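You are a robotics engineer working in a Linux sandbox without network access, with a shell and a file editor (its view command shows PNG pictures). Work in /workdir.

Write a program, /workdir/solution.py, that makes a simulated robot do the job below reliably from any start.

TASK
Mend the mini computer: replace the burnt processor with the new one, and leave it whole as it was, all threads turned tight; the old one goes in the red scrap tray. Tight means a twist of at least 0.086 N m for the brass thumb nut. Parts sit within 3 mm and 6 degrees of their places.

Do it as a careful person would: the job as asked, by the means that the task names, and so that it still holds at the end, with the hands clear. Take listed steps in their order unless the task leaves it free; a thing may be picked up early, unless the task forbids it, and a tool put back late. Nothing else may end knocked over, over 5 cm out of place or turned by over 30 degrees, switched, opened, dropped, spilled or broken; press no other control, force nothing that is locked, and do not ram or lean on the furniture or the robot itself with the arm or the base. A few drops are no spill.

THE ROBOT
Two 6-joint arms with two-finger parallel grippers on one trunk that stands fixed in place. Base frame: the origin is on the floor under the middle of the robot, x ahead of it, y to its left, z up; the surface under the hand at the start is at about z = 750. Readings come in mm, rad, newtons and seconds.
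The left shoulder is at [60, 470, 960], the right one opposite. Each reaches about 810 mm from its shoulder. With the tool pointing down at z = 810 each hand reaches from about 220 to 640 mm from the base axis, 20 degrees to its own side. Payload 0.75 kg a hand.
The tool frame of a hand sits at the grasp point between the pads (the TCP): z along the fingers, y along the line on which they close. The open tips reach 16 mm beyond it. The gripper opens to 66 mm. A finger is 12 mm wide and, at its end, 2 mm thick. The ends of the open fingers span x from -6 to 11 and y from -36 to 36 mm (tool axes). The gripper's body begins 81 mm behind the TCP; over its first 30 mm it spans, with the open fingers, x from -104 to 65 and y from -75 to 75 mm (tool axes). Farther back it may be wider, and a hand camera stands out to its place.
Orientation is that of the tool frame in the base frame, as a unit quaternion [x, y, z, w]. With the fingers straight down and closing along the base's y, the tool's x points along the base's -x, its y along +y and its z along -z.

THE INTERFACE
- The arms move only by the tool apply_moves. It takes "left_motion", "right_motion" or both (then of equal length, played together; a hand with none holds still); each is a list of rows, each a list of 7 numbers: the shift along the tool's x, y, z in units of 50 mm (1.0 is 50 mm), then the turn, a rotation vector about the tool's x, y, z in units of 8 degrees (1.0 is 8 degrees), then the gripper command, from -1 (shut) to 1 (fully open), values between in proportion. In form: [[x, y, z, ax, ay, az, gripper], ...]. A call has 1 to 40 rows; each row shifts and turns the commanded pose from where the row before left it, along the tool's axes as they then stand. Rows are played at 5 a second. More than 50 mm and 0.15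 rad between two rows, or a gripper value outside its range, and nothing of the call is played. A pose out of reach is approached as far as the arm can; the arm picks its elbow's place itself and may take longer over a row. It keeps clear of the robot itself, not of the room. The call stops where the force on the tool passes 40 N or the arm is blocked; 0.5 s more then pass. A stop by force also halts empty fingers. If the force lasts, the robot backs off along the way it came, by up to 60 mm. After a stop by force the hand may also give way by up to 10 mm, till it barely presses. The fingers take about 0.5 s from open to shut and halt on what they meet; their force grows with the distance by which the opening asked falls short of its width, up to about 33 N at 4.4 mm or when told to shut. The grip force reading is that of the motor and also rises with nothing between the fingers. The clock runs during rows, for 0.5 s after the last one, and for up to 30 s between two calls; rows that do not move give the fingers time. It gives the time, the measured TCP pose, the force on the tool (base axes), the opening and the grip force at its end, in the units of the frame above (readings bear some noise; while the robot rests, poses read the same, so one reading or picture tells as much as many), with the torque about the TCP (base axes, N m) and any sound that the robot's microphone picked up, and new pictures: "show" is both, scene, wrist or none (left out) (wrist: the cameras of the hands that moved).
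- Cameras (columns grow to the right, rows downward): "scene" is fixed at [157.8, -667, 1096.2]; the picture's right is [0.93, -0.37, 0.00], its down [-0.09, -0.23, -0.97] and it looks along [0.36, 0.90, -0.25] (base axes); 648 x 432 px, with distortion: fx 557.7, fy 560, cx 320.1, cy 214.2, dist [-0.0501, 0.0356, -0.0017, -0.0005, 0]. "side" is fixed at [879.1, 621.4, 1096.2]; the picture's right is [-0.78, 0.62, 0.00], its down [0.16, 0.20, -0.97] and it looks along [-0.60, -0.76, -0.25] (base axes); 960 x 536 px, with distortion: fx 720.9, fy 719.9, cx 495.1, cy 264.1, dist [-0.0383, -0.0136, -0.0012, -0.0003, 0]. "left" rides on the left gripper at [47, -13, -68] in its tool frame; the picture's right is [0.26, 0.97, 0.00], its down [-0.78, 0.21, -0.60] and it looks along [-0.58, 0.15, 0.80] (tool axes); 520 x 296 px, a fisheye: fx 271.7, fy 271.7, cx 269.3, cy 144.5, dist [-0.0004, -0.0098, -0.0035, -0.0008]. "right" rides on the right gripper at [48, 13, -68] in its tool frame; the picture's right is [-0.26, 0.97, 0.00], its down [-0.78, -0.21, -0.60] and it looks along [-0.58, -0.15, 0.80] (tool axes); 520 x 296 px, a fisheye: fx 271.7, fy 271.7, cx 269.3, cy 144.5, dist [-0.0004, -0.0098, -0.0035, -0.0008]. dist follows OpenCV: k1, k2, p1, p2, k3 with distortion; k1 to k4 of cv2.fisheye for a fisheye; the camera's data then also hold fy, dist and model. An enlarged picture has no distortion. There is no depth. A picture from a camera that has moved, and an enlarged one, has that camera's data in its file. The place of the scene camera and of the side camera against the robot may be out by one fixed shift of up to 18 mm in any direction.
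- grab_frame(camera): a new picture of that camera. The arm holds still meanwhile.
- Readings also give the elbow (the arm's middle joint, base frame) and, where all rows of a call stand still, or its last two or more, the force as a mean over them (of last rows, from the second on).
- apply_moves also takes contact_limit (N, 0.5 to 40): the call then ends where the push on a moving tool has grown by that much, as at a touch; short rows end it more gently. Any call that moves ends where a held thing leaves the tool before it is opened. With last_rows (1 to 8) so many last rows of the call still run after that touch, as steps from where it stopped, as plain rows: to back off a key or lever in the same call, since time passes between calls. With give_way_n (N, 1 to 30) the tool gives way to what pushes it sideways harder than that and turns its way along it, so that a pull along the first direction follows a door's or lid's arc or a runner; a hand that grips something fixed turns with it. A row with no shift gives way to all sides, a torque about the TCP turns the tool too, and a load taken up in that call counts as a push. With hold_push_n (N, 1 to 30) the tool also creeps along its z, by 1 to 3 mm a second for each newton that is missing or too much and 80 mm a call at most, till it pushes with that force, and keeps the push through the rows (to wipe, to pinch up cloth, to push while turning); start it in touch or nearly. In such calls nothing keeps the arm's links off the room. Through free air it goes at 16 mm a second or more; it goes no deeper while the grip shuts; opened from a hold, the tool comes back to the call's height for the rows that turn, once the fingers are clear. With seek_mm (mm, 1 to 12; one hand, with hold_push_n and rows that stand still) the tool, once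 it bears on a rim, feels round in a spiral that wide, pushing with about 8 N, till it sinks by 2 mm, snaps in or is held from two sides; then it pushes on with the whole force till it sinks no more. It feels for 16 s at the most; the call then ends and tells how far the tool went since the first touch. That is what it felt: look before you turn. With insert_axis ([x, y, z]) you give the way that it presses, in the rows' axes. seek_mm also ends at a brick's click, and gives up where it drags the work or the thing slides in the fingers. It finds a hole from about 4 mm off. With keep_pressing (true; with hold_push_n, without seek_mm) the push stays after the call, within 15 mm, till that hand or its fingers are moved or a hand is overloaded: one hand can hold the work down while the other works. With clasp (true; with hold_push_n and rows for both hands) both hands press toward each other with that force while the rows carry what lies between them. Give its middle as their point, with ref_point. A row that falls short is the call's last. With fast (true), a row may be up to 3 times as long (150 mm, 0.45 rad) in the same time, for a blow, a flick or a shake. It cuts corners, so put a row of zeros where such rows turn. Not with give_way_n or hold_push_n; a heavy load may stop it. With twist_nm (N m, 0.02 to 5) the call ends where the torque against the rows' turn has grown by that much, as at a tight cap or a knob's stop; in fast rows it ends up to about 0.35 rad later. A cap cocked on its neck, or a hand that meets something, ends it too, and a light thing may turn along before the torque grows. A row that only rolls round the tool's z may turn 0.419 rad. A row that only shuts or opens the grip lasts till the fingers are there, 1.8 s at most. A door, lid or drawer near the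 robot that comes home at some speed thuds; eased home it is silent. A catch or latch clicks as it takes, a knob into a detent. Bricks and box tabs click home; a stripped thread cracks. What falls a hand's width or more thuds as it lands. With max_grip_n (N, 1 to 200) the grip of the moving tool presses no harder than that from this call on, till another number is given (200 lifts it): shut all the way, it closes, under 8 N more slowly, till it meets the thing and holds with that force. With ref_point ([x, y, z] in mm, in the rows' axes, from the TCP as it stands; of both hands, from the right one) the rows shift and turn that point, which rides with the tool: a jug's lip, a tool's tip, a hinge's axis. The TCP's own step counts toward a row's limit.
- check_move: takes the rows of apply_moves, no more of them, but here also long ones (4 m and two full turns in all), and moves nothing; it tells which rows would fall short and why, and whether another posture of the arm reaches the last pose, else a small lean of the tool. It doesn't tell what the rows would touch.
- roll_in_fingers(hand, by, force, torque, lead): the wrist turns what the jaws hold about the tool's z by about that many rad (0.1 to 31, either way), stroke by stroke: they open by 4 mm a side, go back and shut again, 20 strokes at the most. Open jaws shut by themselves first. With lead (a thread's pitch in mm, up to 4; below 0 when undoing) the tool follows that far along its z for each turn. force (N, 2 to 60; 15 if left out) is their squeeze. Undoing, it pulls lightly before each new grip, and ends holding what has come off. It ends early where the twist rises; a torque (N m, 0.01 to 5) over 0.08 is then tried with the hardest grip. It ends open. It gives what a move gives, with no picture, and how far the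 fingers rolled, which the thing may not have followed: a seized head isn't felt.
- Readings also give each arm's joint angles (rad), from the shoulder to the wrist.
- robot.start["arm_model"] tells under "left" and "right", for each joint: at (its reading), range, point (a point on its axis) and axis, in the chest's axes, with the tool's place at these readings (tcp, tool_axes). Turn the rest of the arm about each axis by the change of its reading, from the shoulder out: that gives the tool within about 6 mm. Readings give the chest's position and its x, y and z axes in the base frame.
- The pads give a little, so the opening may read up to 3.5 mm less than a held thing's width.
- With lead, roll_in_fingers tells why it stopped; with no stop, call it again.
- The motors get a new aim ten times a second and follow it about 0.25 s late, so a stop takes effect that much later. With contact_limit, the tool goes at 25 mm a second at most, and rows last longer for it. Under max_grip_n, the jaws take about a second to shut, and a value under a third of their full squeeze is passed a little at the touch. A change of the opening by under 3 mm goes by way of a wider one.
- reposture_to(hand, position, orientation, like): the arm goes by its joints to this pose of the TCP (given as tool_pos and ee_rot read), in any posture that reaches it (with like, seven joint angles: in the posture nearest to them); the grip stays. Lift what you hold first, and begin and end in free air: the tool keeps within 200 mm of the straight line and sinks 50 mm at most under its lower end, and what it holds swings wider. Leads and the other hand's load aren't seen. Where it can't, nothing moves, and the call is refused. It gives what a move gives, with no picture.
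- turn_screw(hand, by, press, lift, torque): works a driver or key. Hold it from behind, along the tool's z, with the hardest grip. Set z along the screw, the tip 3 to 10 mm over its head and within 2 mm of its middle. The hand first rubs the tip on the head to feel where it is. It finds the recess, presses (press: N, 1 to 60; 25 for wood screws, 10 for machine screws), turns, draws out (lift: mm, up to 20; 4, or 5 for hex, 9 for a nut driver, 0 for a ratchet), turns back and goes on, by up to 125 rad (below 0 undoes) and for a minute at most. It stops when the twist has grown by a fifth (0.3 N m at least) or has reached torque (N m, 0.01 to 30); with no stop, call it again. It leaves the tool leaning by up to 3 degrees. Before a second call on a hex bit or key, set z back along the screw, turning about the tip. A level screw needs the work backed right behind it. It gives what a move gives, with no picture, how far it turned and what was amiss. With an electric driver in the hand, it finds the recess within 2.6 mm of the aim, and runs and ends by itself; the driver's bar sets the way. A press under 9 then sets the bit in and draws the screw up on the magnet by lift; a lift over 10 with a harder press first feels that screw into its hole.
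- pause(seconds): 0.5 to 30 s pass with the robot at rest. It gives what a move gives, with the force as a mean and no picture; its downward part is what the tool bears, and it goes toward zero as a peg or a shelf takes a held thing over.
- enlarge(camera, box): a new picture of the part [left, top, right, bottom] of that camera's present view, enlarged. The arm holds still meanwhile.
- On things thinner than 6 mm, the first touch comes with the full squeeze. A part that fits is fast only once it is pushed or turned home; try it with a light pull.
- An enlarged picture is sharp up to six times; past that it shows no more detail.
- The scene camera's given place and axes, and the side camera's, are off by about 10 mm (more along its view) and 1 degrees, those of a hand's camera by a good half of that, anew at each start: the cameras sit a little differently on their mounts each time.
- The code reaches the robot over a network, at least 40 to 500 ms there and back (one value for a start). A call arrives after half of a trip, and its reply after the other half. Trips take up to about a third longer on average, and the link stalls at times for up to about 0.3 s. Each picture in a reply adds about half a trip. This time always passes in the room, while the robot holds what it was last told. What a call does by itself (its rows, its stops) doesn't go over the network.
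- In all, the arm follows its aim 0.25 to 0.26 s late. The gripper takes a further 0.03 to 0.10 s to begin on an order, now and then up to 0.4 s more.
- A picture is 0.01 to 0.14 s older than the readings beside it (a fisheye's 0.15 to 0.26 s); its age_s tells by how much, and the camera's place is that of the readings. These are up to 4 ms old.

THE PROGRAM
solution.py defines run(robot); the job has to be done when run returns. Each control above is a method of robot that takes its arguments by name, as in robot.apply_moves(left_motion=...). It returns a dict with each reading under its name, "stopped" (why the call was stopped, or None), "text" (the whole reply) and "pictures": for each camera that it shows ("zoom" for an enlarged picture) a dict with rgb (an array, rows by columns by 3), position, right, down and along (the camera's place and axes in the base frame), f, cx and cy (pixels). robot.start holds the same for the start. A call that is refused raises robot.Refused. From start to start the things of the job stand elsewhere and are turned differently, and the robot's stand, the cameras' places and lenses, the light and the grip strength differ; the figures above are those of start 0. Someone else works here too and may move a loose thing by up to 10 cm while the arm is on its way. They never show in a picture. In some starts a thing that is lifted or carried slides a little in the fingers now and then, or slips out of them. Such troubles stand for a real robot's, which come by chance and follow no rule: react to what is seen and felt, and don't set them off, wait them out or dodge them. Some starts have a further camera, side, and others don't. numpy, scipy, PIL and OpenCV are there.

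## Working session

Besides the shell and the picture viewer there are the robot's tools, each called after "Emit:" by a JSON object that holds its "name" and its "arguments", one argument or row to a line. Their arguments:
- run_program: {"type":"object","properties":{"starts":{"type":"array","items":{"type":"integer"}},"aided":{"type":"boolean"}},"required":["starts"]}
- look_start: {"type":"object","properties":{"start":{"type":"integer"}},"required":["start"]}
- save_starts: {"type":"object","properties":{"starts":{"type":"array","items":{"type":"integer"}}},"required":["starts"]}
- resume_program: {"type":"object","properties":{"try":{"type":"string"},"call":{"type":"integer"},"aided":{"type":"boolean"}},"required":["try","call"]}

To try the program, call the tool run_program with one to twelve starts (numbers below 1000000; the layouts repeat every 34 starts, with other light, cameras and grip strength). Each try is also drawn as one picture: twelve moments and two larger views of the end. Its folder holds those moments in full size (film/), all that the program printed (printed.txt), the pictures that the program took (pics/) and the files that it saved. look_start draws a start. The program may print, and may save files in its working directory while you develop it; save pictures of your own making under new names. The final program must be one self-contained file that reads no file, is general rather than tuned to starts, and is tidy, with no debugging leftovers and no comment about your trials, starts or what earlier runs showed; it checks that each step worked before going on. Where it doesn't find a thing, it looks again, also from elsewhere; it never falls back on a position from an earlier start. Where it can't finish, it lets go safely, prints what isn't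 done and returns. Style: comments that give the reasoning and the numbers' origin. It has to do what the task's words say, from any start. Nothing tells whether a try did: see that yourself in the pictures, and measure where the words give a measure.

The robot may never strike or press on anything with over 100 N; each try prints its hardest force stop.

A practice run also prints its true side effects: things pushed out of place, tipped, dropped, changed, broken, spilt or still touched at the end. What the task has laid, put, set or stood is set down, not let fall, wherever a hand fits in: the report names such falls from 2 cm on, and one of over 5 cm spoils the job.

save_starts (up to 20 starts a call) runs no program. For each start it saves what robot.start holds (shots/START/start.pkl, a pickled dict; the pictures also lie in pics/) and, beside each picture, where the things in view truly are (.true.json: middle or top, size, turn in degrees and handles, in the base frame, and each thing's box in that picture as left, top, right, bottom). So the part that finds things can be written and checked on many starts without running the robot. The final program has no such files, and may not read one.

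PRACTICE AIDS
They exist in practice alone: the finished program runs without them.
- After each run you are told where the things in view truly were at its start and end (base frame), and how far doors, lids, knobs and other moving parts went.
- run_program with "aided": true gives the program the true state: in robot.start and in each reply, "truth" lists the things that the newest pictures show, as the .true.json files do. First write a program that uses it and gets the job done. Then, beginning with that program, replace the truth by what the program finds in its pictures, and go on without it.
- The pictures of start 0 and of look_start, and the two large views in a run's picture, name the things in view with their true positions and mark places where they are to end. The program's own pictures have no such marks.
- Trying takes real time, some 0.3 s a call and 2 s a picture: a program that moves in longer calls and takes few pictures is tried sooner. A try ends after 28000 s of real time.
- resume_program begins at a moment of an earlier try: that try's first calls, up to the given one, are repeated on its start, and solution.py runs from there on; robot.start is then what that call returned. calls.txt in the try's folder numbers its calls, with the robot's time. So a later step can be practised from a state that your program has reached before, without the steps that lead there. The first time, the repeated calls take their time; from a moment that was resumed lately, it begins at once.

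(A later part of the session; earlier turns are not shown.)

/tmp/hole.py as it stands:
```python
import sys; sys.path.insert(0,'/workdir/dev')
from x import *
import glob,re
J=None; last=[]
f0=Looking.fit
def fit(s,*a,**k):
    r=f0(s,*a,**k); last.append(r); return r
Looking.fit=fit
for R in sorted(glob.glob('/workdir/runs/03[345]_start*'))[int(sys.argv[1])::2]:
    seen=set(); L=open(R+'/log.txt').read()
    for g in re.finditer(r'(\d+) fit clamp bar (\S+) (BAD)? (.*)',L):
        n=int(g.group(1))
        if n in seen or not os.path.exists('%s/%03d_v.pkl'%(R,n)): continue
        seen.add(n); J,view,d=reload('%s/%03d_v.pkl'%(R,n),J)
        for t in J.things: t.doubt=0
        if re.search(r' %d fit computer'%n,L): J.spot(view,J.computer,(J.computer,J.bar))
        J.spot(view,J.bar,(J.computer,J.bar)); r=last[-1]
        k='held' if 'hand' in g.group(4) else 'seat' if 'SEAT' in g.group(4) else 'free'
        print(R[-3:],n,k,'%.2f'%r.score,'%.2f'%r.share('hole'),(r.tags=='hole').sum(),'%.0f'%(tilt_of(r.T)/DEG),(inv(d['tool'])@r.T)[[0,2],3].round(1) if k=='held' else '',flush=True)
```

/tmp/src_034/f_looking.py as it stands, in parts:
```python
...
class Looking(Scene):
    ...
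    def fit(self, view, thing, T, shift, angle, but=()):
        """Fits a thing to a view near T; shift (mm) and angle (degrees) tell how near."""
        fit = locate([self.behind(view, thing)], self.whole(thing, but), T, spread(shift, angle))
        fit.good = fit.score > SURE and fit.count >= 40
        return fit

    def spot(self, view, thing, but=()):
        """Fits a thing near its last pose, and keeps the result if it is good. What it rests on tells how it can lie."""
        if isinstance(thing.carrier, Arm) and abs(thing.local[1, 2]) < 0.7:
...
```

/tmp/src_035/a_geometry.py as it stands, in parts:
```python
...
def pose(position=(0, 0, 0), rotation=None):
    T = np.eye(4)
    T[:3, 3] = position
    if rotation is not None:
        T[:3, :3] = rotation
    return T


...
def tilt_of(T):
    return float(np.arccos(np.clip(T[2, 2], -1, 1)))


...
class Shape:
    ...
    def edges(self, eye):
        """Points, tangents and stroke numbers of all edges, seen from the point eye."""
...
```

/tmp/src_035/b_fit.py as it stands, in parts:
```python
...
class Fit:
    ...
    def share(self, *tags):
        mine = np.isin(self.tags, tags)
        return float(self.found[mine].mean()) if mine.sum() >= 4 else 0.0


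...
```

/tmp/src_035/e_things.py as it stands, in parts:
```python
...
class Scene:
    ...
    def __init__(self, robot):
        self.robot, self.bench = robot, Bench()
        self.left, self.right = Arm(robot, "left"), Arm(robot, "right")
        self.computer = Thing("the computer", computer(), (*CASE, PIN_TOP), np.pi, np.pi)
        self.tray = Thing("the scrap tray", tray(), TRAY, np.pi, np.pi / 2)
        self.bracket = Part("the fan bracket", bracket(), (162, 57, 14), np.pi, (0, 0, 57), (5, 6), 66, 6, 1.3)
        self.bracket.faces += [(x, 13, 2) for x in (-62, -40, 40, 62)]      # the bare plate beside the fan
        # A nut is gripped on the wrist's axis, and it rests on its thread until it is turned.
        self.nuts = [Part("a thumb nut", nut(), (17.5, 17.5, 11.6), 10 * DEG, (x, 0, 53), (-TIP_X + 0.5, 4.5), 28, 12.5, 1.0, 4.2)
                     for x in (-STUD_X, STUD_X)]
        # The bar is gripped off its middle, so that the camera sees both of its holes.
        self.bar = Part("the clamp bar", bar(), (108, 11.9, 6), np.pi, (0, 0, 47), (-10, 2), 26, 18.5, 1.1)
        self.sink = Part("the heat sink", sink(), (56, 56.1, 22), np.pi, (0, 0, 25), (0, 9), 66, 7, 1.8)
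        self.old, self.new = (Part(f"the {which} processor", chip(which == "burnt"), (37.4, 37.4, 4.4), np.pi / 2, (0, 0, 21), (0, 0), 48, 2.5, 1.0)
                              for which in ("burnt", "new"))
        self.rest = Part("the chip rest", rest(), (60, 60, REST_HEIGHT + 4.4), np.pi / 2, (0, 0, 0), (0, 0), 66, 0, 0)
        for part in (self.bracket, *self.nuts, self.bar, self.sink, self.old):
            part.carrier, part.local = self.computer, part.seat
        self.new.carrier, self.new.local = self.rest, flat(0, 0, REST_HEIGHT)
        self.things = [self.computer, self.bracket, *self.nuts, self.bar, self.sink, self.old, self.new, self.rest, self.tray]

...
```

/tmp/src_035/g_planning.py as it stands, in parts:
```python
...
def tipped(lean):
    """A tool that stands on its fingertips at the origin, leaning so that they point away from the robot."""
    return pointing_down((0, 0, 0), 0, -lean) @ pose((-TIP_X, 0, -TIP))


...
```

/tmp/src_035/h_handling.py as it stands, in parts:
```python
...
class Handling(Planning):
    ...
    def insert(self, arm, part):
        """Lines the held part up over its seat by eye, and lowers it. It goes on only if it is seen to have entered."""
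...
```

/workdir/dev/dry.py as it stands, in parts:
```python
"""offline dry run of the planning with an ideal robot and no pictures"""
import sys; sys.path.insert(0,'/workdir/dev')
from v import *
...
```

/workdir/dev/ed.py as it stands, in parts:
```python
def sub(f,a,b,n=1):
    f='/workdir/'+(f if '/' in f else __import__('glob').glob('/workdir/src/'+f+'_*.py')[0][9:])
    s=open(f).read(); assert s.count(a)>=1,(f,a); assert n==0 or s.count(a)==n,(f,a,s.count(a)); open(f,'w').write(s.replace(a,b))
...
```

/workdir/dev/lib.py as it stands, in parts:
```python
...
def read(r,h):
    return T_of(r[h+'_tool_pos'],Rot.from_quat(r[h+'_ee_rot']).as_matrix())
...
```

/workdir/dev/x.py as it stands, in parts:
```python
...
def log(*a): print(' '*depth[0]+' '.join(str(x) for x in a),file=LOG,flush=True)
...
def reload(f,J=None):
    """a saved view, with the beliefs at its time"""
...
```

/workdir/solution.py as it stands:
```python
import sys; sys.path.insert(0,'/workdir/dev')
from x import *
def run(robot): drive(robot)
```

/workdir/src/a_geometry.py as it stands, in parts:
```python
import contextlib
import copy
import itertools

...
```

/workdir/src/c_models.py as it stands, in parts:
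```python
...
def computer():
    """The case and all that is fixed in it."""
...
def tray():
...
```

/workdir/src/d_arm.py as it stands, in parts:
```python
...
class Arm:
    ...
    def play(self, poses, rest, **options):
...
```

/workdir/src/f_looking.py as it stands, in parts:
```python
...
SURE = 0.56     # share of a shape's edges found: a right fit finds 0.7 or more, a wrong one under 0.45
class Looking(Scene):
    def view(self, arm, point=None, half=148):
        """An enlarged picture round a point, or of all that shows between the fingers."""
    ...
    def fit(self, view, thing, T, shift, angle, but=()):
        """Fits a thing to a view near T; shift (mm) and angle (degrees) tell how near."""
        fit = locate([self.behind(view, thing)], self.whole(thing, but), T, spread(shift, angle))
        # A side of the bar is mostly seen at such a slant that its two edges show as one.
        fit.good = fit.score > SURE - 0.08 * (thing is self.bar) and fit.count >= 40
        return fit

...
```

```bash
cd /workdir; cat src/d_arm.py; cat dev/x.py; ls /tmp/hole*; cat dev/build.py
```

```text
# ----------------------------------------------------------------------------
# The arms
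# ----------------------------------------------------------------------------

FULL_OPENING = 66.0
MOVING_JOINTS = [0, 1, 3, 4, 5, 6]      # the third of the seven readings belongs to no joint
STRAIGHT_ELBOW = 0.2                    # the elbow's reading with the arm stretched out


class Trouble(Exception):
    """A step didn't work out."""


class Lost(Trouble):
    """A thing has been sought everywhere."""


class TooFar(Trouble):
    """A grip would be free, but the arm doesn't reach it."""

    def __init__(self, message, tool):
        super().__init__(message)
        self.tool = tool


def pointing_down(position, yaw=0.0, pitch=0.0):
    """A tool pose with the fingers down. The camera looks toward the bearing yaw, with pitch more steeply."""
    return pose(position, turn((0, 0, yaw)) @ np.diag([-1.0, 1.0, -1.0]) @ turn((0, pitch, 0)))


def heading(T):
    """The bearing that the camera of a tool at T looks toward."""
    return float(np.arctan2(-T[0, 1], T[1, 1]))


def between(A, B, share):
    """The pose on the straight way from A to B."""
    return pose(A[:3, 3] + share * (B[:3, 3] - A[:3, 3]), A[:3, :3] @ turn(share * turn_of(inv(A) @ B)))


def raised(T, height):
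    return pose((0, 0, height)) @ T


def backed(T, distance):
    """The tool drawn back along its fingers."""
    return T @ pose((0, 0, -distance))


class Chain:
    """The joints of one arm, from robot.start["arm_model"]."""

    def __init__(self, model, chest):
        self.zero = np.array(model["at"])[MOVING_JOINTS]
        self.limits = np.array(model["range"])[MOVING_JOINTS]
        self.points = np.array(model["point"])[MOVING_JOINTS] + chest
        self.axes = unit(np.array(model["axis"])[MOVING_JOINTS])
        self.tool = pose(np.array(model["tcp"]) + chest, turn(turn_of(np.array(model["tool_axes"]).T)))
        self.shoulder = self.points[1]
        self.waist_sense = np.sign(self.axes[0, 2])
        self.roll_sense = np.sign(self.axes[5] @ self.tool[:3, 2])      # 1 if the last joint turns as a screw goes in

    def displace(self, M):
        self.points, self.axes, self.tool = apply(M, self.points), self.axes @ M[:3, :3].T, M @ self.tool
        self.shoulder = self.points[1]

    def forward(self, q):
        """The tool's pose, and its rates (shift, turn; base axes) with each joint."""
        M, axes, points = np.eye(4), [], []
        for axis, point, R in zip(self.axes, self.points, turn(self.axes * (q - self.zero)[:, None])):
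            axes.append(M[:3, :3] @ axis)
            points.append(apply(M, point))
            M = M @ pose(point - R @ point, R)
        T = M @ self.tool
        return T, np.vstack([np.cross(axes, T[:3, 3] - np.array(points)).T, np.transpose(axes)])

    def solve(self, T, q):
        """The joint angles near q that give the tool pose T, or None."""
        weight = np.array([1, 1, 1, 200, 200, 200.0])
        q = np.array(q, float)
        for _ in range(60):
            now, J = self.forward(q)
            error = np.r_[T[:3, 3] - now[:3, 3], turn_of(T[:3, :3] @ now[:3, :3].T)] * weight
            if np.linalg.norm(error) < 0.01:
                return q
            J = J * weight[:, None]
            step = np.linalg.solve(J.T @ J + 4 * np.eye(6), J.T @ error)
            q += step * min(1, 0.3 / np.abs(step).max())
            q[2] = max(q[2], STRAIGHT_ELBOW + 0.02)
        return None


class Arm:
    """One arm, moved in true poses: the joints' zero errors and their friction are allowed for here.

    A joint comes to rest short of its aim by sag + band when it went up, by sag - band when it went down.
    Both are learnt from the readings as the arm moves, and added to the rows.
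    """

    def __init__(self, robot, side):
        self.robot, self.side = robot, side
        start = robot.start
        self.chain = Chain(start["arm_model"][side], np.array(start["chest position"]))
        self.offsets = np.zeros(6)
        self.opening = FULL_OPENING
        self.clicks = 0         # how often a catch has been heard to take
        self.take(start)
        self.aim, self.heading = self.q.copy(), np.zeros(6)
        self.adrift = False     # whether a stop has come since the lags were last learnt
        self.lag = np.c_[np.zeros(6), np.array([3, 12, 4, 4, 4, 3]) * 1e-3]
        self.lag_covariance = np.array([np.diag([s, b]) ** 2 for s, b in zip((2, 8, 5, 4, 4, 4), (1, 5, 2, 1, 1, 1))]) * 1e-6
        self.lens = Picture(start["pictures"][side])
        self.eye = inv(self.read_pose) @ self.lens.told_pose        # the camera in the tool frame
        self.cast = np.zeros(2)

    def take(self, reply):
        """Keeps the readings of a reply."""
        side = self.side
        self.reply = reply
        self.read_pose = pose(reply[side + "_tool_pos"], Rotation.from_quat(reply[side + "_ee_rot"]).as_matrix())
        self.q = np.array(reply[side + "_joint angles"])[MOVING_JOINTS]
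        self.gap = reply[side + "_finger_gap"]
        return reply

    @property
    def T(self):
        return self.chain.forward(self.q + self.offsets)[0]

    @property
    def camera(self):
        return self.T @ self.eye

    def bearing(self, point):
        return float(np.arctan2(*(point[:2] - self.chain.shoulder[:2])[::-1]))

    def distance(self, points):
        return np.linalg.norm(np.asarray(points)[..., :2] - self.chain.shoulder[:2], axis=-1)

    def leaning(self, T, lean):
        """T tipped about its origin, its top toward the shoulder."""
        bearing = self.bearing(T[:3, 3])
        return pose(T[:3, 3], turn(lean * np.array([np.sin(bearing), -np.cos(bearing), 0])) @ T[:3, :3])

    def swung(self, T, angle):
        """T turned about the waist's axis."""
        return flat(*self.chain.shoulder, angle) @ pose(-self.chain.shoulder) @ T

    def twist(self, T):
        """How far the wrist is rolled from its middle with the tool at T."""
        return wrap(heading(T) - self.bearing(T[:3, 3]))

    def joints_for(self, T, near=None):
        """The readings at which the tool is truly at T, or None where the arm can't get there with room to spare."""
        if near is None:
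            waist, roll = self.chain.waist_sense * self.bearing(T[:3, 3]), -self.chain.roll_sense * self.twist(T)
            near = np.array([waist, 0.3, 1.3, 0, 1.3, roll])        # elbow up, hand down
        q = self.chain.solve(T, near + self.offsets)
        if q is None:
            return None
        q = q - self.offsets
        inside = np.all((q > self.chain.limits[:, 0] + 0.04) & (q < self.chain.limits[:, 1] - 0.04))
        return q if inside and q[2] > STRAIGHT_ELBOW + 0.12 and q[4] > 0.08 else None

    def reaches(self, T, lift, spare=0):
        """Whether the tool gets to T and to lift above it, give or take spare. A straight wrist can't be steered."""
        outward = np.r_[spare * unit(T[:2, 3] - self.chain.shoulder[:2]), 0]
        postures = (self.joints_for(pose(shift) @ T) for shift in (outward + (0, 0, lift), outward, -outward)[:3 if spare else 2])
        return all(q is not None and q[4] > 0.22 and abs(q[3]) < 1.8 for q in postures)

    def line(self, goals, speed):
        """Joint readings, one set a row, along straight lines through the goals; speed in mm a second."""
        poses = [self.T, *goals]
        steps = np.array([gap_between(A, B) for A, B in zip(poses, poses[1:])])
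        rows = np.maximum(np.linalg.norm(steps[:, :3], axis=1) / (speed / 5), np.linalg.norm(steps[:, 3:], axis=1) / 0.12)
        ends = np.r_[0, np.cumsum(rows + 1e-6)]
        path = [self.q]
        for place in np.interp(np.linspace(0, ends[-1], int(ends[-1]) + 2)[1:], ends, np.arange(len(poses))):
            k = min(int(place), len(goals) - 1)
            T = between(poses[k], poses[k + 1], place - k)
            q = self.joints_for(T, path[-1])
            if q is None:
                raise Trouble(f"the {self.side} arm can't reach {T[:3, 3].round()}")
            # Near full stretch a short step turns the elbow far. Hurried, it would still be moving in the next picture.
            path += list(np.linspace(path[-1], q, 2 + int(np.abs(q - path[-1]).max() / 0.14))[1:])
        return path[1:]

    def follow(self, path, rest=1, touching=False, **options):
        """Plays a path of joint readings. Returns why the arm was stopped, or None."""
        aims, place, heading = [self.aim], self.q.copy(), self.heading.copy()
        moved = np.zeros(6, bool)
        for q in path:
            going = np.abs(q - place) > 0.0007          # half a step of the joints' encoders
            fresh = np.where(going, np.sign(q - place), heading)
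            lag = self.lag[:, 0] + self.lag[:, 1] * fresh
            if np.any((fresh != heading)[:3]) and len(path) > 1 and len(aims) == 1:
                aims.append(np.where(fresh != heading, place + lag, aims[-1]))      # take up the slack first
            heading, moved, place = fresh, moved | going, np.where(going, q, place)
            aims.append(np.where(going, q + lag, aims[-1]))
        before, self.aim, self.heading = self.q, aims[-1], heading
        stopped = self.play([self.chain.forward(aim)[0] for aim in aims], rest, **options)
        if not stopped and not touching:
            self.learn(moved, np.abs(self.q - before))
        return stopped

    def play(self, poses, rest, **options):
        rows = []
        for A, B in zip(poses, poses[1:]):
            step = gap_between(A, B)
            count = int(np.ceil(max(np.linalg.norm(step[:3]) / 48, np.linalg.norm(step[3:]) / 0.145, 1e-6)))
            for k in range(count):
                rows.append(self.row(gap_between(between(A, B, k / count), between(A, B, (k + 1) / count))))
        rows += [self.row()] * rest
        for first in range(0, len(rows), 40):
            stopped = self.run(rows[first:first + 40], **options)
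            if stopped:
                return stopped
        return None

    def row(self, step=np.zeros(6)):
        return [float(x) for x in (*step[:3] / 50, *step[3:] / (8 * DEG), 2 * self.opening / FULL_OPENING - 1)]

    def learn(self, moved, travel):
        """A Kalman step for the sag and the band of each joint that moved."""
        for j in range(6):
            P = self.lag_covariance[j]
            P += np.diag([0.0007 ** 2 + (0.02 * travel[1:3].sum() * (j in (1, 2))) ** 2, (0.003 * travel[j]) ** 2])
            if moved[j]:
                h = np.array([1, self.heading[j]])
                gain = P @ h / (h @ P @ h + 0.002 ** 2)
                self.lag[j] += gain * (self.aim[j] - self.q[j] - h @ self.lag[j])
                P -= np.outer(gain, h @ P)
        self.lag[:, 1] = np.clip(self.lag[:, 1], 0.001, 0.03)
        self.adrift = False

    def lose_aim(self):
        """A stop sets the aim to about where the arm stands; what is left over shows as a new sag."""
        self.aim, self.heading, self.adrift = self.q.copy(), np.zeros(6), True
        self.lag_covariance[:, 0, 0] += 0.006 ** 2

    def move(self, *goals, speed=150, **options):
        self.insist(self.follow(self.line(goals, speed), **options))

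    def settle(self, goal, beside, above, tries=7, touching=False):
        """Friction leaves the tool a millimetre or two off, differently each time: moves until the readings are near."""
        more = np.zeros(3)
        for _ in range(tries):
            lag = self.lag.copy()
            self.move(pose(more) @ goal, speed=50, touching=touching)
            off = self.T[:3, 3] - goal[:3, 3]
            if np.linalg.norm(off) > 13:        # more than friction accounts for, so nothing is learnt from it
                self.lag, self.adrift = lag, True
                raise Trouble(f"something is in the way of the {self.side} hand")
            if np.hypot(*off[:2]) < beside and abs(off[2]) < above:
                return True
            if touching:        # the lags aren't learnt then, so a lasting error is made up for here
                more = np.clip(more - 0.3 * off, -3, 3)
        return False

    def bear_down(self, goal):
        """Lowers the tool past the goal until something holds it up. Returns how far above the goal that is."""
        stiffness = (600 / self.distance(goal[:3, 3])) ** 2         # N/mm; the shoulder gives most
        for depth in (2.5, 5, 8, 11):
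            stopped = self.follow(self.line([raised(goal, -depth)], 25), touching=True)
            height = self.T[2, 3] - goal[2, 3]
            push = height + depth
            if stopped or push * stiffness > 12 or push > 1.5 and (height < 0.8 or depth > 3):
                break
        return height

    def relax(self):
        """Takes the aim back to where the arm stands, so that it pushes on nothing."""
        aims = self.aim, self.q + self.lag[:, 0]
        self.aim, self.heading = aims[1], np.zeros(6)
        self.insist(self.play([self.chain.forward(aim)[0] for aim in aims], 1))

    def insist(self, stopped):
        if stopped:
            raise Trouble(f"the {self.side} arm was stopped: {stopped}")

    def run(self, rows, **options):
        reply = self.take(self.robot.apply_moves(**{self.side + "_motion": rows}, **options))
        self.clicks += any("heard" in line and ("snap" in line or "click" in line) for line in reply["text"].splitlines())
        stopped = reply["stopped"] or ("out of reach" if "out of reach" in reply["text"] else None)
        if stopped:
            self.lose_aim()
        return stopped

    def grip(self, opening):
        self.opening = float(np.clip(opening, 0, FULL_OPENING))
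        self.run([self.row()])

    def roll(self, angle, rate=0.41, **options):
        """Turns the last joint alone to this angle (growing as a screw goes in), at most by rate a row."""
        angle -= self.chain.roll_sense * self.aim[5]
        count = int(np.ceil(abs(angle) / rate))
        self.aim[5] += self.chain.roll_sense * angle
        return self.run([self.row(np.r_[0, 0, 0, 0, 0, angle / count]) for _ in range(count)] + [self.row()], **options)

    @property
    def rolled(self):
        return self.chain.roll_sense * self.q[5]
"""dev harness: logging wrappers round the real program"""
from v import *
import v as _v, os, json, time, functools, traceback
LOG=open('log.txt','a') if os.path.basename(os.path.dirname(os.getcwd()))=='runs' else sys.stdout
depth=[0]
def log(*a): print(' '*depth[0]+' '.join(str(x) for x in a),file=LOG,flush=True)
class Rec:
    def __init__(s,robot): s.robot=robot; s.start=robot.start; s.n=0; s.t=0; s.Refused=robot.Refused; s.truth=robot.start.get('truth'); s.pics=0
    last={}
    def watch(s):
        for t in s.truth:
            if 'centre' not in t or 'yaw' not in t or 'nut' in t['name']: continue
            c=np.array(t['centre']); o=s.last.get(t['name']); s.last[t['name']]=c
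            if o is not None and np.linalg.norm(c-o)>25: log('TRUE',t['name'],o,'->',c,t['yaw'],t['tilt'])
    def __getattr__(s,name):
        f=getattr(s.robot,name)
        def call(**k):
            r=f(**k); s.n+=1; s.t=r.get('time_s',s.t); s.pics+=name in('enlarge','grab_frame')
            if r.get('truth'): s.truth=r['truth']; s.watch()
            extra=[l[:200] for l in r['text'].split('\n') if not l.startswith(('time_s','left_','right_','stops so far','chest','left joints','right joints'))]
            if extra and name not in('enlarge','grab_frame'): log('##',s.n,name,{a:b for a,b in k.items() if 'motion' not in a},extra)
            return r
        return call
def tr(robot,*names): return [(t['name'][:9],t['centre'],t['yaw'],t['tilt']) for t in robot.truth or [] if 'yaw' in t and 'centre' in t and any(n in t['name'] for n in names)]
def brief(a):
    if isinstance(a,Thing): return a.name[4:] if a.name[0]=='t' else 'nut%d'%(a.seat[0,3]>0)
    if isinstance(a,Arm): return a.side[0].upper()
    if isinstance(a,np.ndarray) and a.shape==(4,4): return '%s@%.0f'%(a[:3,3].round(1),(yaw_of(a) if a[2,2]>0 else heading(a))/DEG)
    if isinstance(a,(View,Fit)): return type(a).__name__
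    if isinstance(a,float): return '%.2f'%a
    if isinstance(a,(tuple,list)): return '('+','.join(brief(x) for x in a)+')'
    if callable(a): return getattr(a,'__name__','f')
    return str(a)
def six(g): return '%s %s'%(g[:3].round(1),(g[3:]/DEG).round(1))
def wrapm(cls,name,make):
    for c in cls.__mro__:
        if name in c.__dict__: setattr(c,name,functools.wraps(c.__dict__[name])(make(c.__dict__[name]))); return
def traced(f):
    def g(s,*a,**k):
        log('>',s.robot.n,'t%.0f'%s.robot.t,f.__name__,*map(brief,a),*['%s=%s'%(x,brief(y)) for x,y in k.items()]); depth[0]+=1
        try: r=f(s,*a,**k)
        except Trouble as e: log('TROUBLE',e); raise
        finally: depth[0]-=1
        if r is not None: log('<',f.__name__,brief(r))
        return r
    return g
PEND=[None]; SAVE=dict(views=True,pickles=True)
def flush():
    if PEND[0]:
        n,v,items=PEND[0]; PEND[0]=None
        im=draw(v.picture,[(sh,inv(v.camera)@T) for sh,T in items],[(a,inv(v.camera)@b) for a,b,_ in v.hiders])
        cv2.putText(im,str(n),(3,15),0,.5,(0,255,255)); cv2.imwrite('%03d_v.jpg'%n,im[...,::-1],[cv2.IMWRITE_JPEG_QUALITY,88])
def state_of(J): 
    c=copy.copy(J); c.robot=None; return c
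def dump(J,f,extra):
    r=J.robot; J.robot=J.left.robot=J.right.robot=None
    keep=[(a,a.reply,a.lens.maps) for a in(J.left,J.right)]
    for a,_,_ in keep: a.reply={k:x for k,x in a.reply.items() if k not in('pictures','truth','arm_model')}; a.lens.maps={}
    try: pickle.dump((r.n,J,extra),open(f,'wb'))
    finally:
        J.robot=J.left.robot=J.right.robot=r
        for a,x,m in keep: a.reply=x
def viewing(f):
    def g(s,arm,*a,**k):
        flush(); v=f(s,arm,*a,**k); PEND[0]=(s.robot.n,v,[]); s.robot.seen=v
        if SAVE['pickles']:
            p=v.picture; pickle.dump(dict(jpg=cv2.imencode('.png',p.rgb)[1],lens={k:getattr(p,k) for k in('f','centre','model','dist','cast')},camera=v.camera,tool=arm.T,gap=arm.gap,side=arm.side,q=arm.q,
              things=[(t.local,s.things.index(t.carrier) if isinstance(t.carrier,Thing) else t.carrier and t.carrier.side) for t in s.things],truth=s.robot.truth,bench=s.bench.height),open('%03d_v.pkl'%s.robot.n,'wb'))
        return v
    return g
def fitting(f):
    def g(s,view,thing,T,shift,angle,but=()):
        t=time.process_time(); r=f(s,view,thing,T,shift,angle,but); more=''
        if isinstance(thing.carrier,Arm): more='hand '+six(gap_between(inv(pointing_down((0,0,0))),inv(thing.carrier.T)@r.T))
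        if isinstance(thing,Part) and s.computer.known and np.linalg.norm((inv(s.computer.T@thing.seat)@r.T)[:3,3])<40:
            D=inv(s.computer.T@thing.seat)@r.T; more+=' SEAT %s tilt %.1f yaw %.1f'%(D[:3,3].round(1),tilt_of(D)/DEG,0 if thing.round else yaw_of(D)/DEG)
        if thing is s.computer: more='at '+brief(r.T)
        log(s.robot.n,'fit',brief(thing),'%.2f/%d'%(r.score,r.count),'' if r.good else 'BAD',six(gap_between(T,r.T)),more,'%.1fs'%(time.process_time()-t))
        if PEND[0] and PEND[0][1].picture is view.picture: PEND[0][2].append((s.whole(thing,but),r.T))
        return r
    return g
def moving(f):
    def g(a,*goals,**k):
        try: return f(a,*goals,**k)
        finally:
            r=a.reply; e=a.T[:3,3]-goals[-1][:3,3]
            log(a.robot.n,'move',brief(goals[-1]),'err',e.round(1),(turn_of(a.T[:3,:3]@goals[-1][:3,:3].T)/DEG).round(1),'F',r[a.side+'_force'],*(['gap',a.gap] if a.opening==0 else []))
    return g
def gripping(f):
    def g(a,o):
        z=a.T[:3,3]; f(a,o); log(a.robot.n,'grip',o,'->',a.gap,a.reply[a.side+'_grasp_force'],'moved',(a.T[:3,3]-z).round(1))
    return g
def rolling(f):
    def g(a,*x,**k):
        r=f(a,*x,**k); log(a.robot.n,'roll',*map(brief,x),k,'-> %.3f'%a.rolled,a.reply[a.side+'_torque'],'gap',a.gap); return r
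    return g
def calibrating(f):
    def g(s,arm,*a,**k):
        try: return f(s,arm,*a,**k)
        finally: log('offsets',arm.offsets/DEG,brief(s.computer.T))
    return g
def searching(f):
    def g(*a,**k):
        t=time.process_time(); r=f(*a,**k); log('search',[(brief(T),round(x,2)) for T,x in r],'%.1fs'%(time.process_time()-t)); return r
    return g
def locating(f):
    def g(views,shape,*a,**k):
        r=f(views,shape,*a,**k)
        if 'finger' in shape.tags: log('fingers %.2f'%r.score,six(gap_between(np.eye(4),r.T)))
        return r
    return g
def keeping(f):
    def g(s,*a,**k):
        dump(s,'job_%03d.pkl'%s.robot.n,None); return f(s,*a,**k)
    return g
def instrument():
    top=_v.__dict__.get('Repair',Looking)
    wrapm(top,'view',viewing); wrapm(top,'overview',viewing); wrapm(top,'fit',fitting); wrapm(top,'calibrate',calibrating)
    wrapm(Arm,'move',moving); wrapm(Arm,'grip',gripping); wrapm(Arm,'roll',rolling)
    _v.search=searching(_v.search); _v.locate=locating(_v.locate)
    for n in 'learn_eye calibrate hunt find survey withdraw take set_down let_go insert unscrew screw_down park seek examine any_grip slide scrap recover attempt parking work_place hand_over marked_corner refind homing'.split(): wrapm(top,n,traced)
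    wrapm(top,'attempt',keeping); _v.print=lambda *a:log('PRINT',*a)
def job(robot,f):
    robot.n,s,_=pickle.load(open(f,'rb')); s.robot=s.left.robot=s.right.robot=robot
    for a in(s.left,s.right): a.take(robot.start)
    return s
def reload(f,J=None):
    """a saved view, with the beliefs at its time"""
    d=pickle.load(open(f,'rb')); L=d['lens']
    p=Picture(dict(rgb=cv2.imdecode(d['jpg'],1),f=L['f'][0],fy=L['f'][1],cx=L['centre'][0],cy=L['centre'][1],model=L['model'],dist=L['dist'],right=[1,0,0],down=[0,1,0],along=[0,0,1],position=[0,0,0]),L['cast'])
    class Rb: start=pickle.load(open('/workdir/shots/0/start.pkl','rb')); n=0; t=0
    J=J or _v.__dict__.get('Repair',Looking)(Rb); J.bench.height=d['bench']
    class A(Arm):
        def __init__(s): s.side=d['side']
        T=d['tool']
    hand=A()
    for t,(local,c) in zip(J.things,d['things']): t.local=local; t.carrier=J.things[c] if isinstance(c,int) else c and hand
    return J,View(p,d['camera'],[(fingers(d['gap']),d['tool'],1.0)]),d
def bench_map(J,scale=2):
    b=J.bench; im=np.repeat((b.wood*200).astype(np.uint8)[...,None],3,2); im[b.from_edge(np.stack([b.x,b.y],-1))<0,2]=255
    for t in J.standing(): im[b.under(t,0),:2]=(255,0)
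    return cv2.resize(im[::-1,::-1],None,fx=scale,fy=scale,interpolation=cv2.INTER_NEAREST)
def loud(f):
    def g(*a,**k):
        try: return f(*a,**k)
        except Trouble: raise
        except Exception: log(traceback.format_exc()); raise
    g.__name__=f.__name__
    return g
def drive(robot,first=0,last=99,pkl=None,before=None):
    instrument(); robot=Rec(robot); J=job(robot,pkl) if pkl else Repair(robot); t0=time.time(); robot.t=robot.start['time_s']
    Repair.recover=loud(Repair.recover); k=name=None
    try:
        if before: before(J)
        for k,(name,step,*a) in list(enumerate(J.mending()+J.tidying()))[first:last]:
            log('=== step',k,name,'call',robot.n,'t',robot.t)
            if not J.attempt(loud(step),*a): print('FAILED',k,name); break
            if k==0: cv2.imwrite('map.png',bench_map(J)[...,::-1])
        else:
            if last==99: J.attempt(J.stand_clear,tries=3)
            dump(J,'job_%03d.pkl'%robot.n,None); print('done')
    except Exception: print('step',k,name,traceback.format_exc().split('\n')[-2]); log(traceback.format_exc())
    flush(); print('sim',robot.t,'pics',robot.pics,'real %.0f cpu %.0f'%(time.time()-t0,time.process_time()),'MB',__import__('resource').getrusage(0).ru_maxrss//1024)
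    return J
/tmp/hole.py
/tmp/hole2.py
import glob,sys
s=''.join(open(f).read() for f in sorted(glob.glob('/workdir/src/[a-y]_*.py')))
open(sys.argv[1] if len(sys.argv)>1 else '/workdir/solution.py','w').write(s)
```

```bash
cd /workdir; export OMP_NUM_THREADS=1 OPENBLAS_NUM_THREADS=1; ls -la /tmp/*.txt 2>/dev/null | tail; (timeout 550 python /tmp/hole.py 0 > /tmp/h0.txt 2>&1 &  timeout 550 python /tmp/hole.py 1 > /tmp/h1.txt 2>&1; wait); wc -l /tmp/h0.txt /tmp/h1.txt; cat /tmp/h0.txt /tmp/h1.txt | awk '($4<0.68 || $5<0.5)' | sort -k3,3 -k4,4n | head -120
```

```text
-rw-r--r-- 1 agent agent   971 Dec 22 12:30 /tmp/a.txt
-rw-r--r-- 1 agent agent   942 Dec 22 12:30 /tmp/b.txt
-rw-r--r-- 1 agent agent  1019 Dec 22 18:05 /tmp/d0.txt
-rw-r--r-- 1 agent agent   958 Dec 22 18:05 /tmp/d1.txt
-rw-r--r-- 1 agent agent   996 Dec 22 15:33 /tmp/dry0.txt
-rw-r--r-- 1 agent agent   950 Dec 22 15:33 /tmp/dry1.txt
-rw-r--r-- 1 agent agent 10415 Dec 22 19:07 /tmp/h0.txt
-rw-r--r-- 1 agent agent  9644 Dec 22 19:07 /tmp/h1.txt
  292 /tmp/h0.txt
  279 /tmp/h1.txt
  571 total
231 327 free 0.24 0.40 37 3 
231 334 free 0.48 0.33 42 7 
231 336 free 0.48 0.13 42 7 
231 358 free 0.49 0.21 42 0 
231 343 free 0.50 0.27 42 0 
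233 287 free 0.50 0.19 28 4 
231 341 free 0.52 0.28 42 0 
233 295 free 0.52 0.17 32 0 
233 292 free 0.53 0.32 28 0 
231 362 free 0.54 0.28 42 1 
233 289 free 0.54 0.40 21 6 
231 355 free 0.55 0.24 42 1 
231 360 free 0.55 0.29 42 1 
231 353 free 0.56 0.31 42 1 
221 675 free 0.58 0.47 42 0 
227 653 free 0.58 0.67 42 0 
221 670 free 0.59 0.60 42 0 
227 708 free 0.59 0.67 42 0 
227 726 free 0.60 0.67 42 0 
227 688 free 0.64 0.88 21 0 
221 579 free 0.67 0.77 37 0 
227 650 free 0.67 0.76 36 1 
227 685 free 0.67 0.81 21 0 
227 690 free 0.67 0.92 21 0 
227 702 free 0.67 0.89 21 0 
239 385 free 0.67 0.82 42 0 
233 301 held 0.56 0.23 31 1 [-4.4 16.4]
233 299 held 0.61 0.23 31 0 [-4.5 16.9]
233 311 held 0.61 0.42 21 4 [ 6.1 16.9]
227 445 held 0.63 0.38 19 1 [-6.9 19.3]
233 309 held 0.63 0.59 21 3 [ 1.2 17.8]
233 313 held 0.63 0.52 21 4 [ 9.4 16.3]
233 315 held 0.63 0.45 21 2 [13.2 17.1]
227 730 held 0.69 0.47 21 1 [-7.4 17.5]
227 697 held 0.72 0.00 0 1 [ 3.5 16.5]
227 695 held 0.77 0.00 0 1 [ 3.5 16.2]
218 335 seat 0.66 0.37 10 0 
212 274 seat 0.67 0.70 18 1 
208 360 seat 0.71 0.31 17 2 
```

```bash
cd /workdir; cat /tmp/h0.txt /tmp/h1.txt | awk '$3=="held"{print $6}' | sort -n | uniq -c; cat > /tmp/hv.py <<'E'
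import sys; sys.path.insert(0,'/workdir/dev')
from x import *
import glob,re
J=None
for R in sorted(glob.glob('/workdir/runs/035_start*')):
    L=open(R+'/log.txt').read()
    g=[g for g in re.finditer(r'(\d+) fit clamp bar (\S+) (BAD)? (.*)',L) if 'hand' in g.group(4)][0]
    n=int(g.group(1)); J,view,d=reload('%s/%03d_v.pkl'%(R,n),J)
    out=[]
    for gx in (-10,-13,-15,-17,-19,-22):
        T=d['tool']@inv(pose((gx,0,2))@tipped(0))
        st,pts,*_=view.edges(J.bar.shape,T,None)
        tags=np.array(J.bar.shape.tags)[st]
        out.append('%d:%d+%d'%(gx,((tags=='hole')&(pts[:,0]<0)).sum(),((tags=='hole')&(pts[:,0]>0)).sum()))
    print(R[-3:],out)
E
python /tmp/hv.py
```

```text
      2 0
      3 5
      6 6
      4 7
      1 8
      5 9
      1 10
      6 11
      4 12
      3 13
      4 14
      3 17
      2 18
      6 19
     45 21
      2 23
      5 25
      2 26
     10 27
      6 28
     15 29
     12 30
     13 31
      3 32
     12 33
      9 34
      3 35
      4 36
      6 37
     12 38
      1 39
      2 40
      5 41
    104 42
228 ['-10:19+0', '-13:21+0', '-15:21+0', '-17:21+0', '-19:21+0', '-22:21+0']
229 ['-10:21+21', '-13:21+21', '-15:21+21', '-17:21+21', '-19:21+21', '-22:21+21']
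230 ['-10:13+21', '-13:21+21', '-15:21+21', '-17:21+21', '-19:21+21', '-22:21+21']
231 ['-10:21+21', '-13:21+21', '-15:21+21', '-17:21+21', '-19:21+21', '-22:21+21']
232 ['-10:8+21', '-13:17+21', '-15:21+21', '-17:21+21', '-19:21+21', '-22:21+21']
233 ['-10:21+18', '-13:21+16', '-15:21+16', '-17:21+16', '-19:21+16', '-22:21+16']
234 ['-10:21+21', '-13:21+21', '-15:21+21', '-17:21+21', '-19:21+21', '-22:21+21']
235 ['-10:21+21', '-13:21+21', '-15:21+21', '-17:21+21', '-19:21+21', '-22:21+21']
236 ['-10:21+21', '-13:21+21', '-15:21+21', '-17:21+21', '-19:21+21', '-22:21+21']
237 ['-10:21+21', '-13:21+21', '-15:21+21', '-17:21+21', '-19:21+21', '-22:21+21']
238 ['-10:21+21', '-13:21+21', '-15:21+21', '-17:21+21', '-19:21+21', '-22:21+21']
239 ['-10:21+4', '-13:21+3', '-15:21+2', '-17:21+0', '-19:21+0', '-22:21+0']
```

```bash
cd /workdir; export OMP_NUM_THREADS=1 OPENBLAS_NUM_THREADS=1; cat dev/ed.py; cat > /tmp/e.py <<'E'
import sys; sys.path.insert(0,'/workdir/dev')
from ed import *
sub('f','''        # A side of the bar is mostly seen at such a slant that its two edges show as one.
        fit.good = fit.score > SURE - 0.08 * (thing is self.bar) and fit.count >= 40
''','''        fit.good = fit.score > SURE and fit.count >= 40
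        if thing is self.bar and thing.carrier is None:
            # Its edges are faint on the bench, and they fit as well where it has been moved lengthwise: the holes decide.
            fit.good = fit.score > SURE - 0.08 and fit.count >= 40 and (fit.share("hole") > 0.43 or tilt_of(fit.T) > 10 * DEG)
''')
sub('e','(0, 0, 47), (-10, 2), 26','(0, 0, 47), (-15, 2), 26')
E
python /tmp/e.py; grep -n "holes decide" -A2 src/f_looking.py; grep -n "(-15, 2)" src/e_things.py; (python dev/dry.py 0 0 3 6 9 12 15 18 21 > /tmp/d0.txt 2>&1 & python dev/dry.py 0 24 26 28 29 30 31 32 33 > /tmp/d1.txt 2>&1; wait); cat /tmp/d0.txt /tmp/d1.txt
```

```text
def sub(f,a,b,n=1):
    f='/workdir/'+(f if '/' in f else __import__('glob').glob('/workdir/src/'+f+'_*.py')[0][9:])
    s=open(f).read(); assert s.count(a)>=1,(f,a); assert n==0 or s.count(a)==n,(f,a,s.count(a)); open(f,'w').write(s.replace(a,b))
def cut(f,start,end,new):
    f=__import__('glob').glob('/workdir/src/'+f+'_*.py')[0]; s=open(f).read(); assert s.count(start)==1,(start,s.count(start)); i=s.index(start); j=s.index(end,i) if end else len(s)
    open(f,'w').write(s[:i]+new+s[j:])
42:            # Its edges are faint on the bench, and they fit as well where it has been moved lengthwise: the holes decide.
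43-            fit.good = fit.score > SURE - 0.08 and fit.count >= 40 and (fit.share("hole") > 0.43 or tilt_of(fit.T) > 10 * DEG)
44-        return fit
180:        self.bar = Part("the clamp bar", bar(), (108, 11.9, 6), np.pi, (0, 0, 47), (-15, 2), 26, 18.5, 1.1)
0 ok ['slide 64/-5', 'studs 560', 'slide 64/6', 'over 613 512'] 13s
3 ok ['studs 569'] 3s
6 ok ['studs 561', 'over 576 514'] 9s
9 ok ['studs 476', 'over 565 501'] 8s
12 ok ['slide 33/-29', 'studs 561', 'slide 32/29', 'over 576 499'] 10s
15 ok ['slide 163/0', 'studs 560', 'slide 163/0', 'rest back 3', 'over 532 592'] 11s
18 ok ['slide 33/0', 'studs 560', 'slide 33/0', 'over 574 567'] 10s
21 ok ['studs 553', 'over 573 525'] 10s
24 ok ['slide 33/0', 'studs 561', 'slide 32/0', 'over 458 581'] 12s
26 ok ['studs 479', 'over 562 527'] 10s
28 ok ['slide 45/0', 'studs 561', 'slide 45/0', 'over 512 561'] 11s
29 ok ['studs 527'] 2s
30 ok ['slide 63/-23', 'studs 560', 'slide 62/24', 'over 613 512'] 12s
31 ok ['studs 463'] 2s
32 ok ['studs 568', 'over 437 603'] 10s
33 ok ['studs 517', 'over 561 497'] 8s
```

```bash
cd /workdir; cat > /tmp/e.py <<'E'
import sys; sys.path.insert(0,'/workdir/dev')
from ed import *
sub('a','''import contextlib
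import copy
''','''"""Replaces the burnt processor of the mini computer.

The left arm takes off the fan bracket, both thumb nuts, the clamp bar and the heat sink, swaps the processors
(the yellow triangle goes where it was), and builds all up again. The burnt one ends in the scrap tray.

The arms' readings are off by more than the parts' play. So every grip and every insertion is steered by the
hand's camera: the known shapes of the part and of the computer are fitted to the edges in one and the same
picture, where the arm's errors cancel. After a mishap the things are sought anew, and the step is begun again.
"""
import contextlib
import copy
''')
E
python /tmp/e.py; python dev/build.py; python -c "
import ast,sys
s=open('solution.py').read(); ast.parse(s); print(len(s.splitlines()), max(map(len,s.splitlines())))"; python -m pyflakes solution.py 2>&1 | head; grep -n -i -E "start [0-9]|trial|run 0|debug|TODO|open\(|pickle" solution.py; cp -r src /tmp/src_038; df -h /workdir | tail -1
```

```text
2531 154
python3.13: No module named pyflakes
/dev/vda        252G   19G   64G  23% /
```

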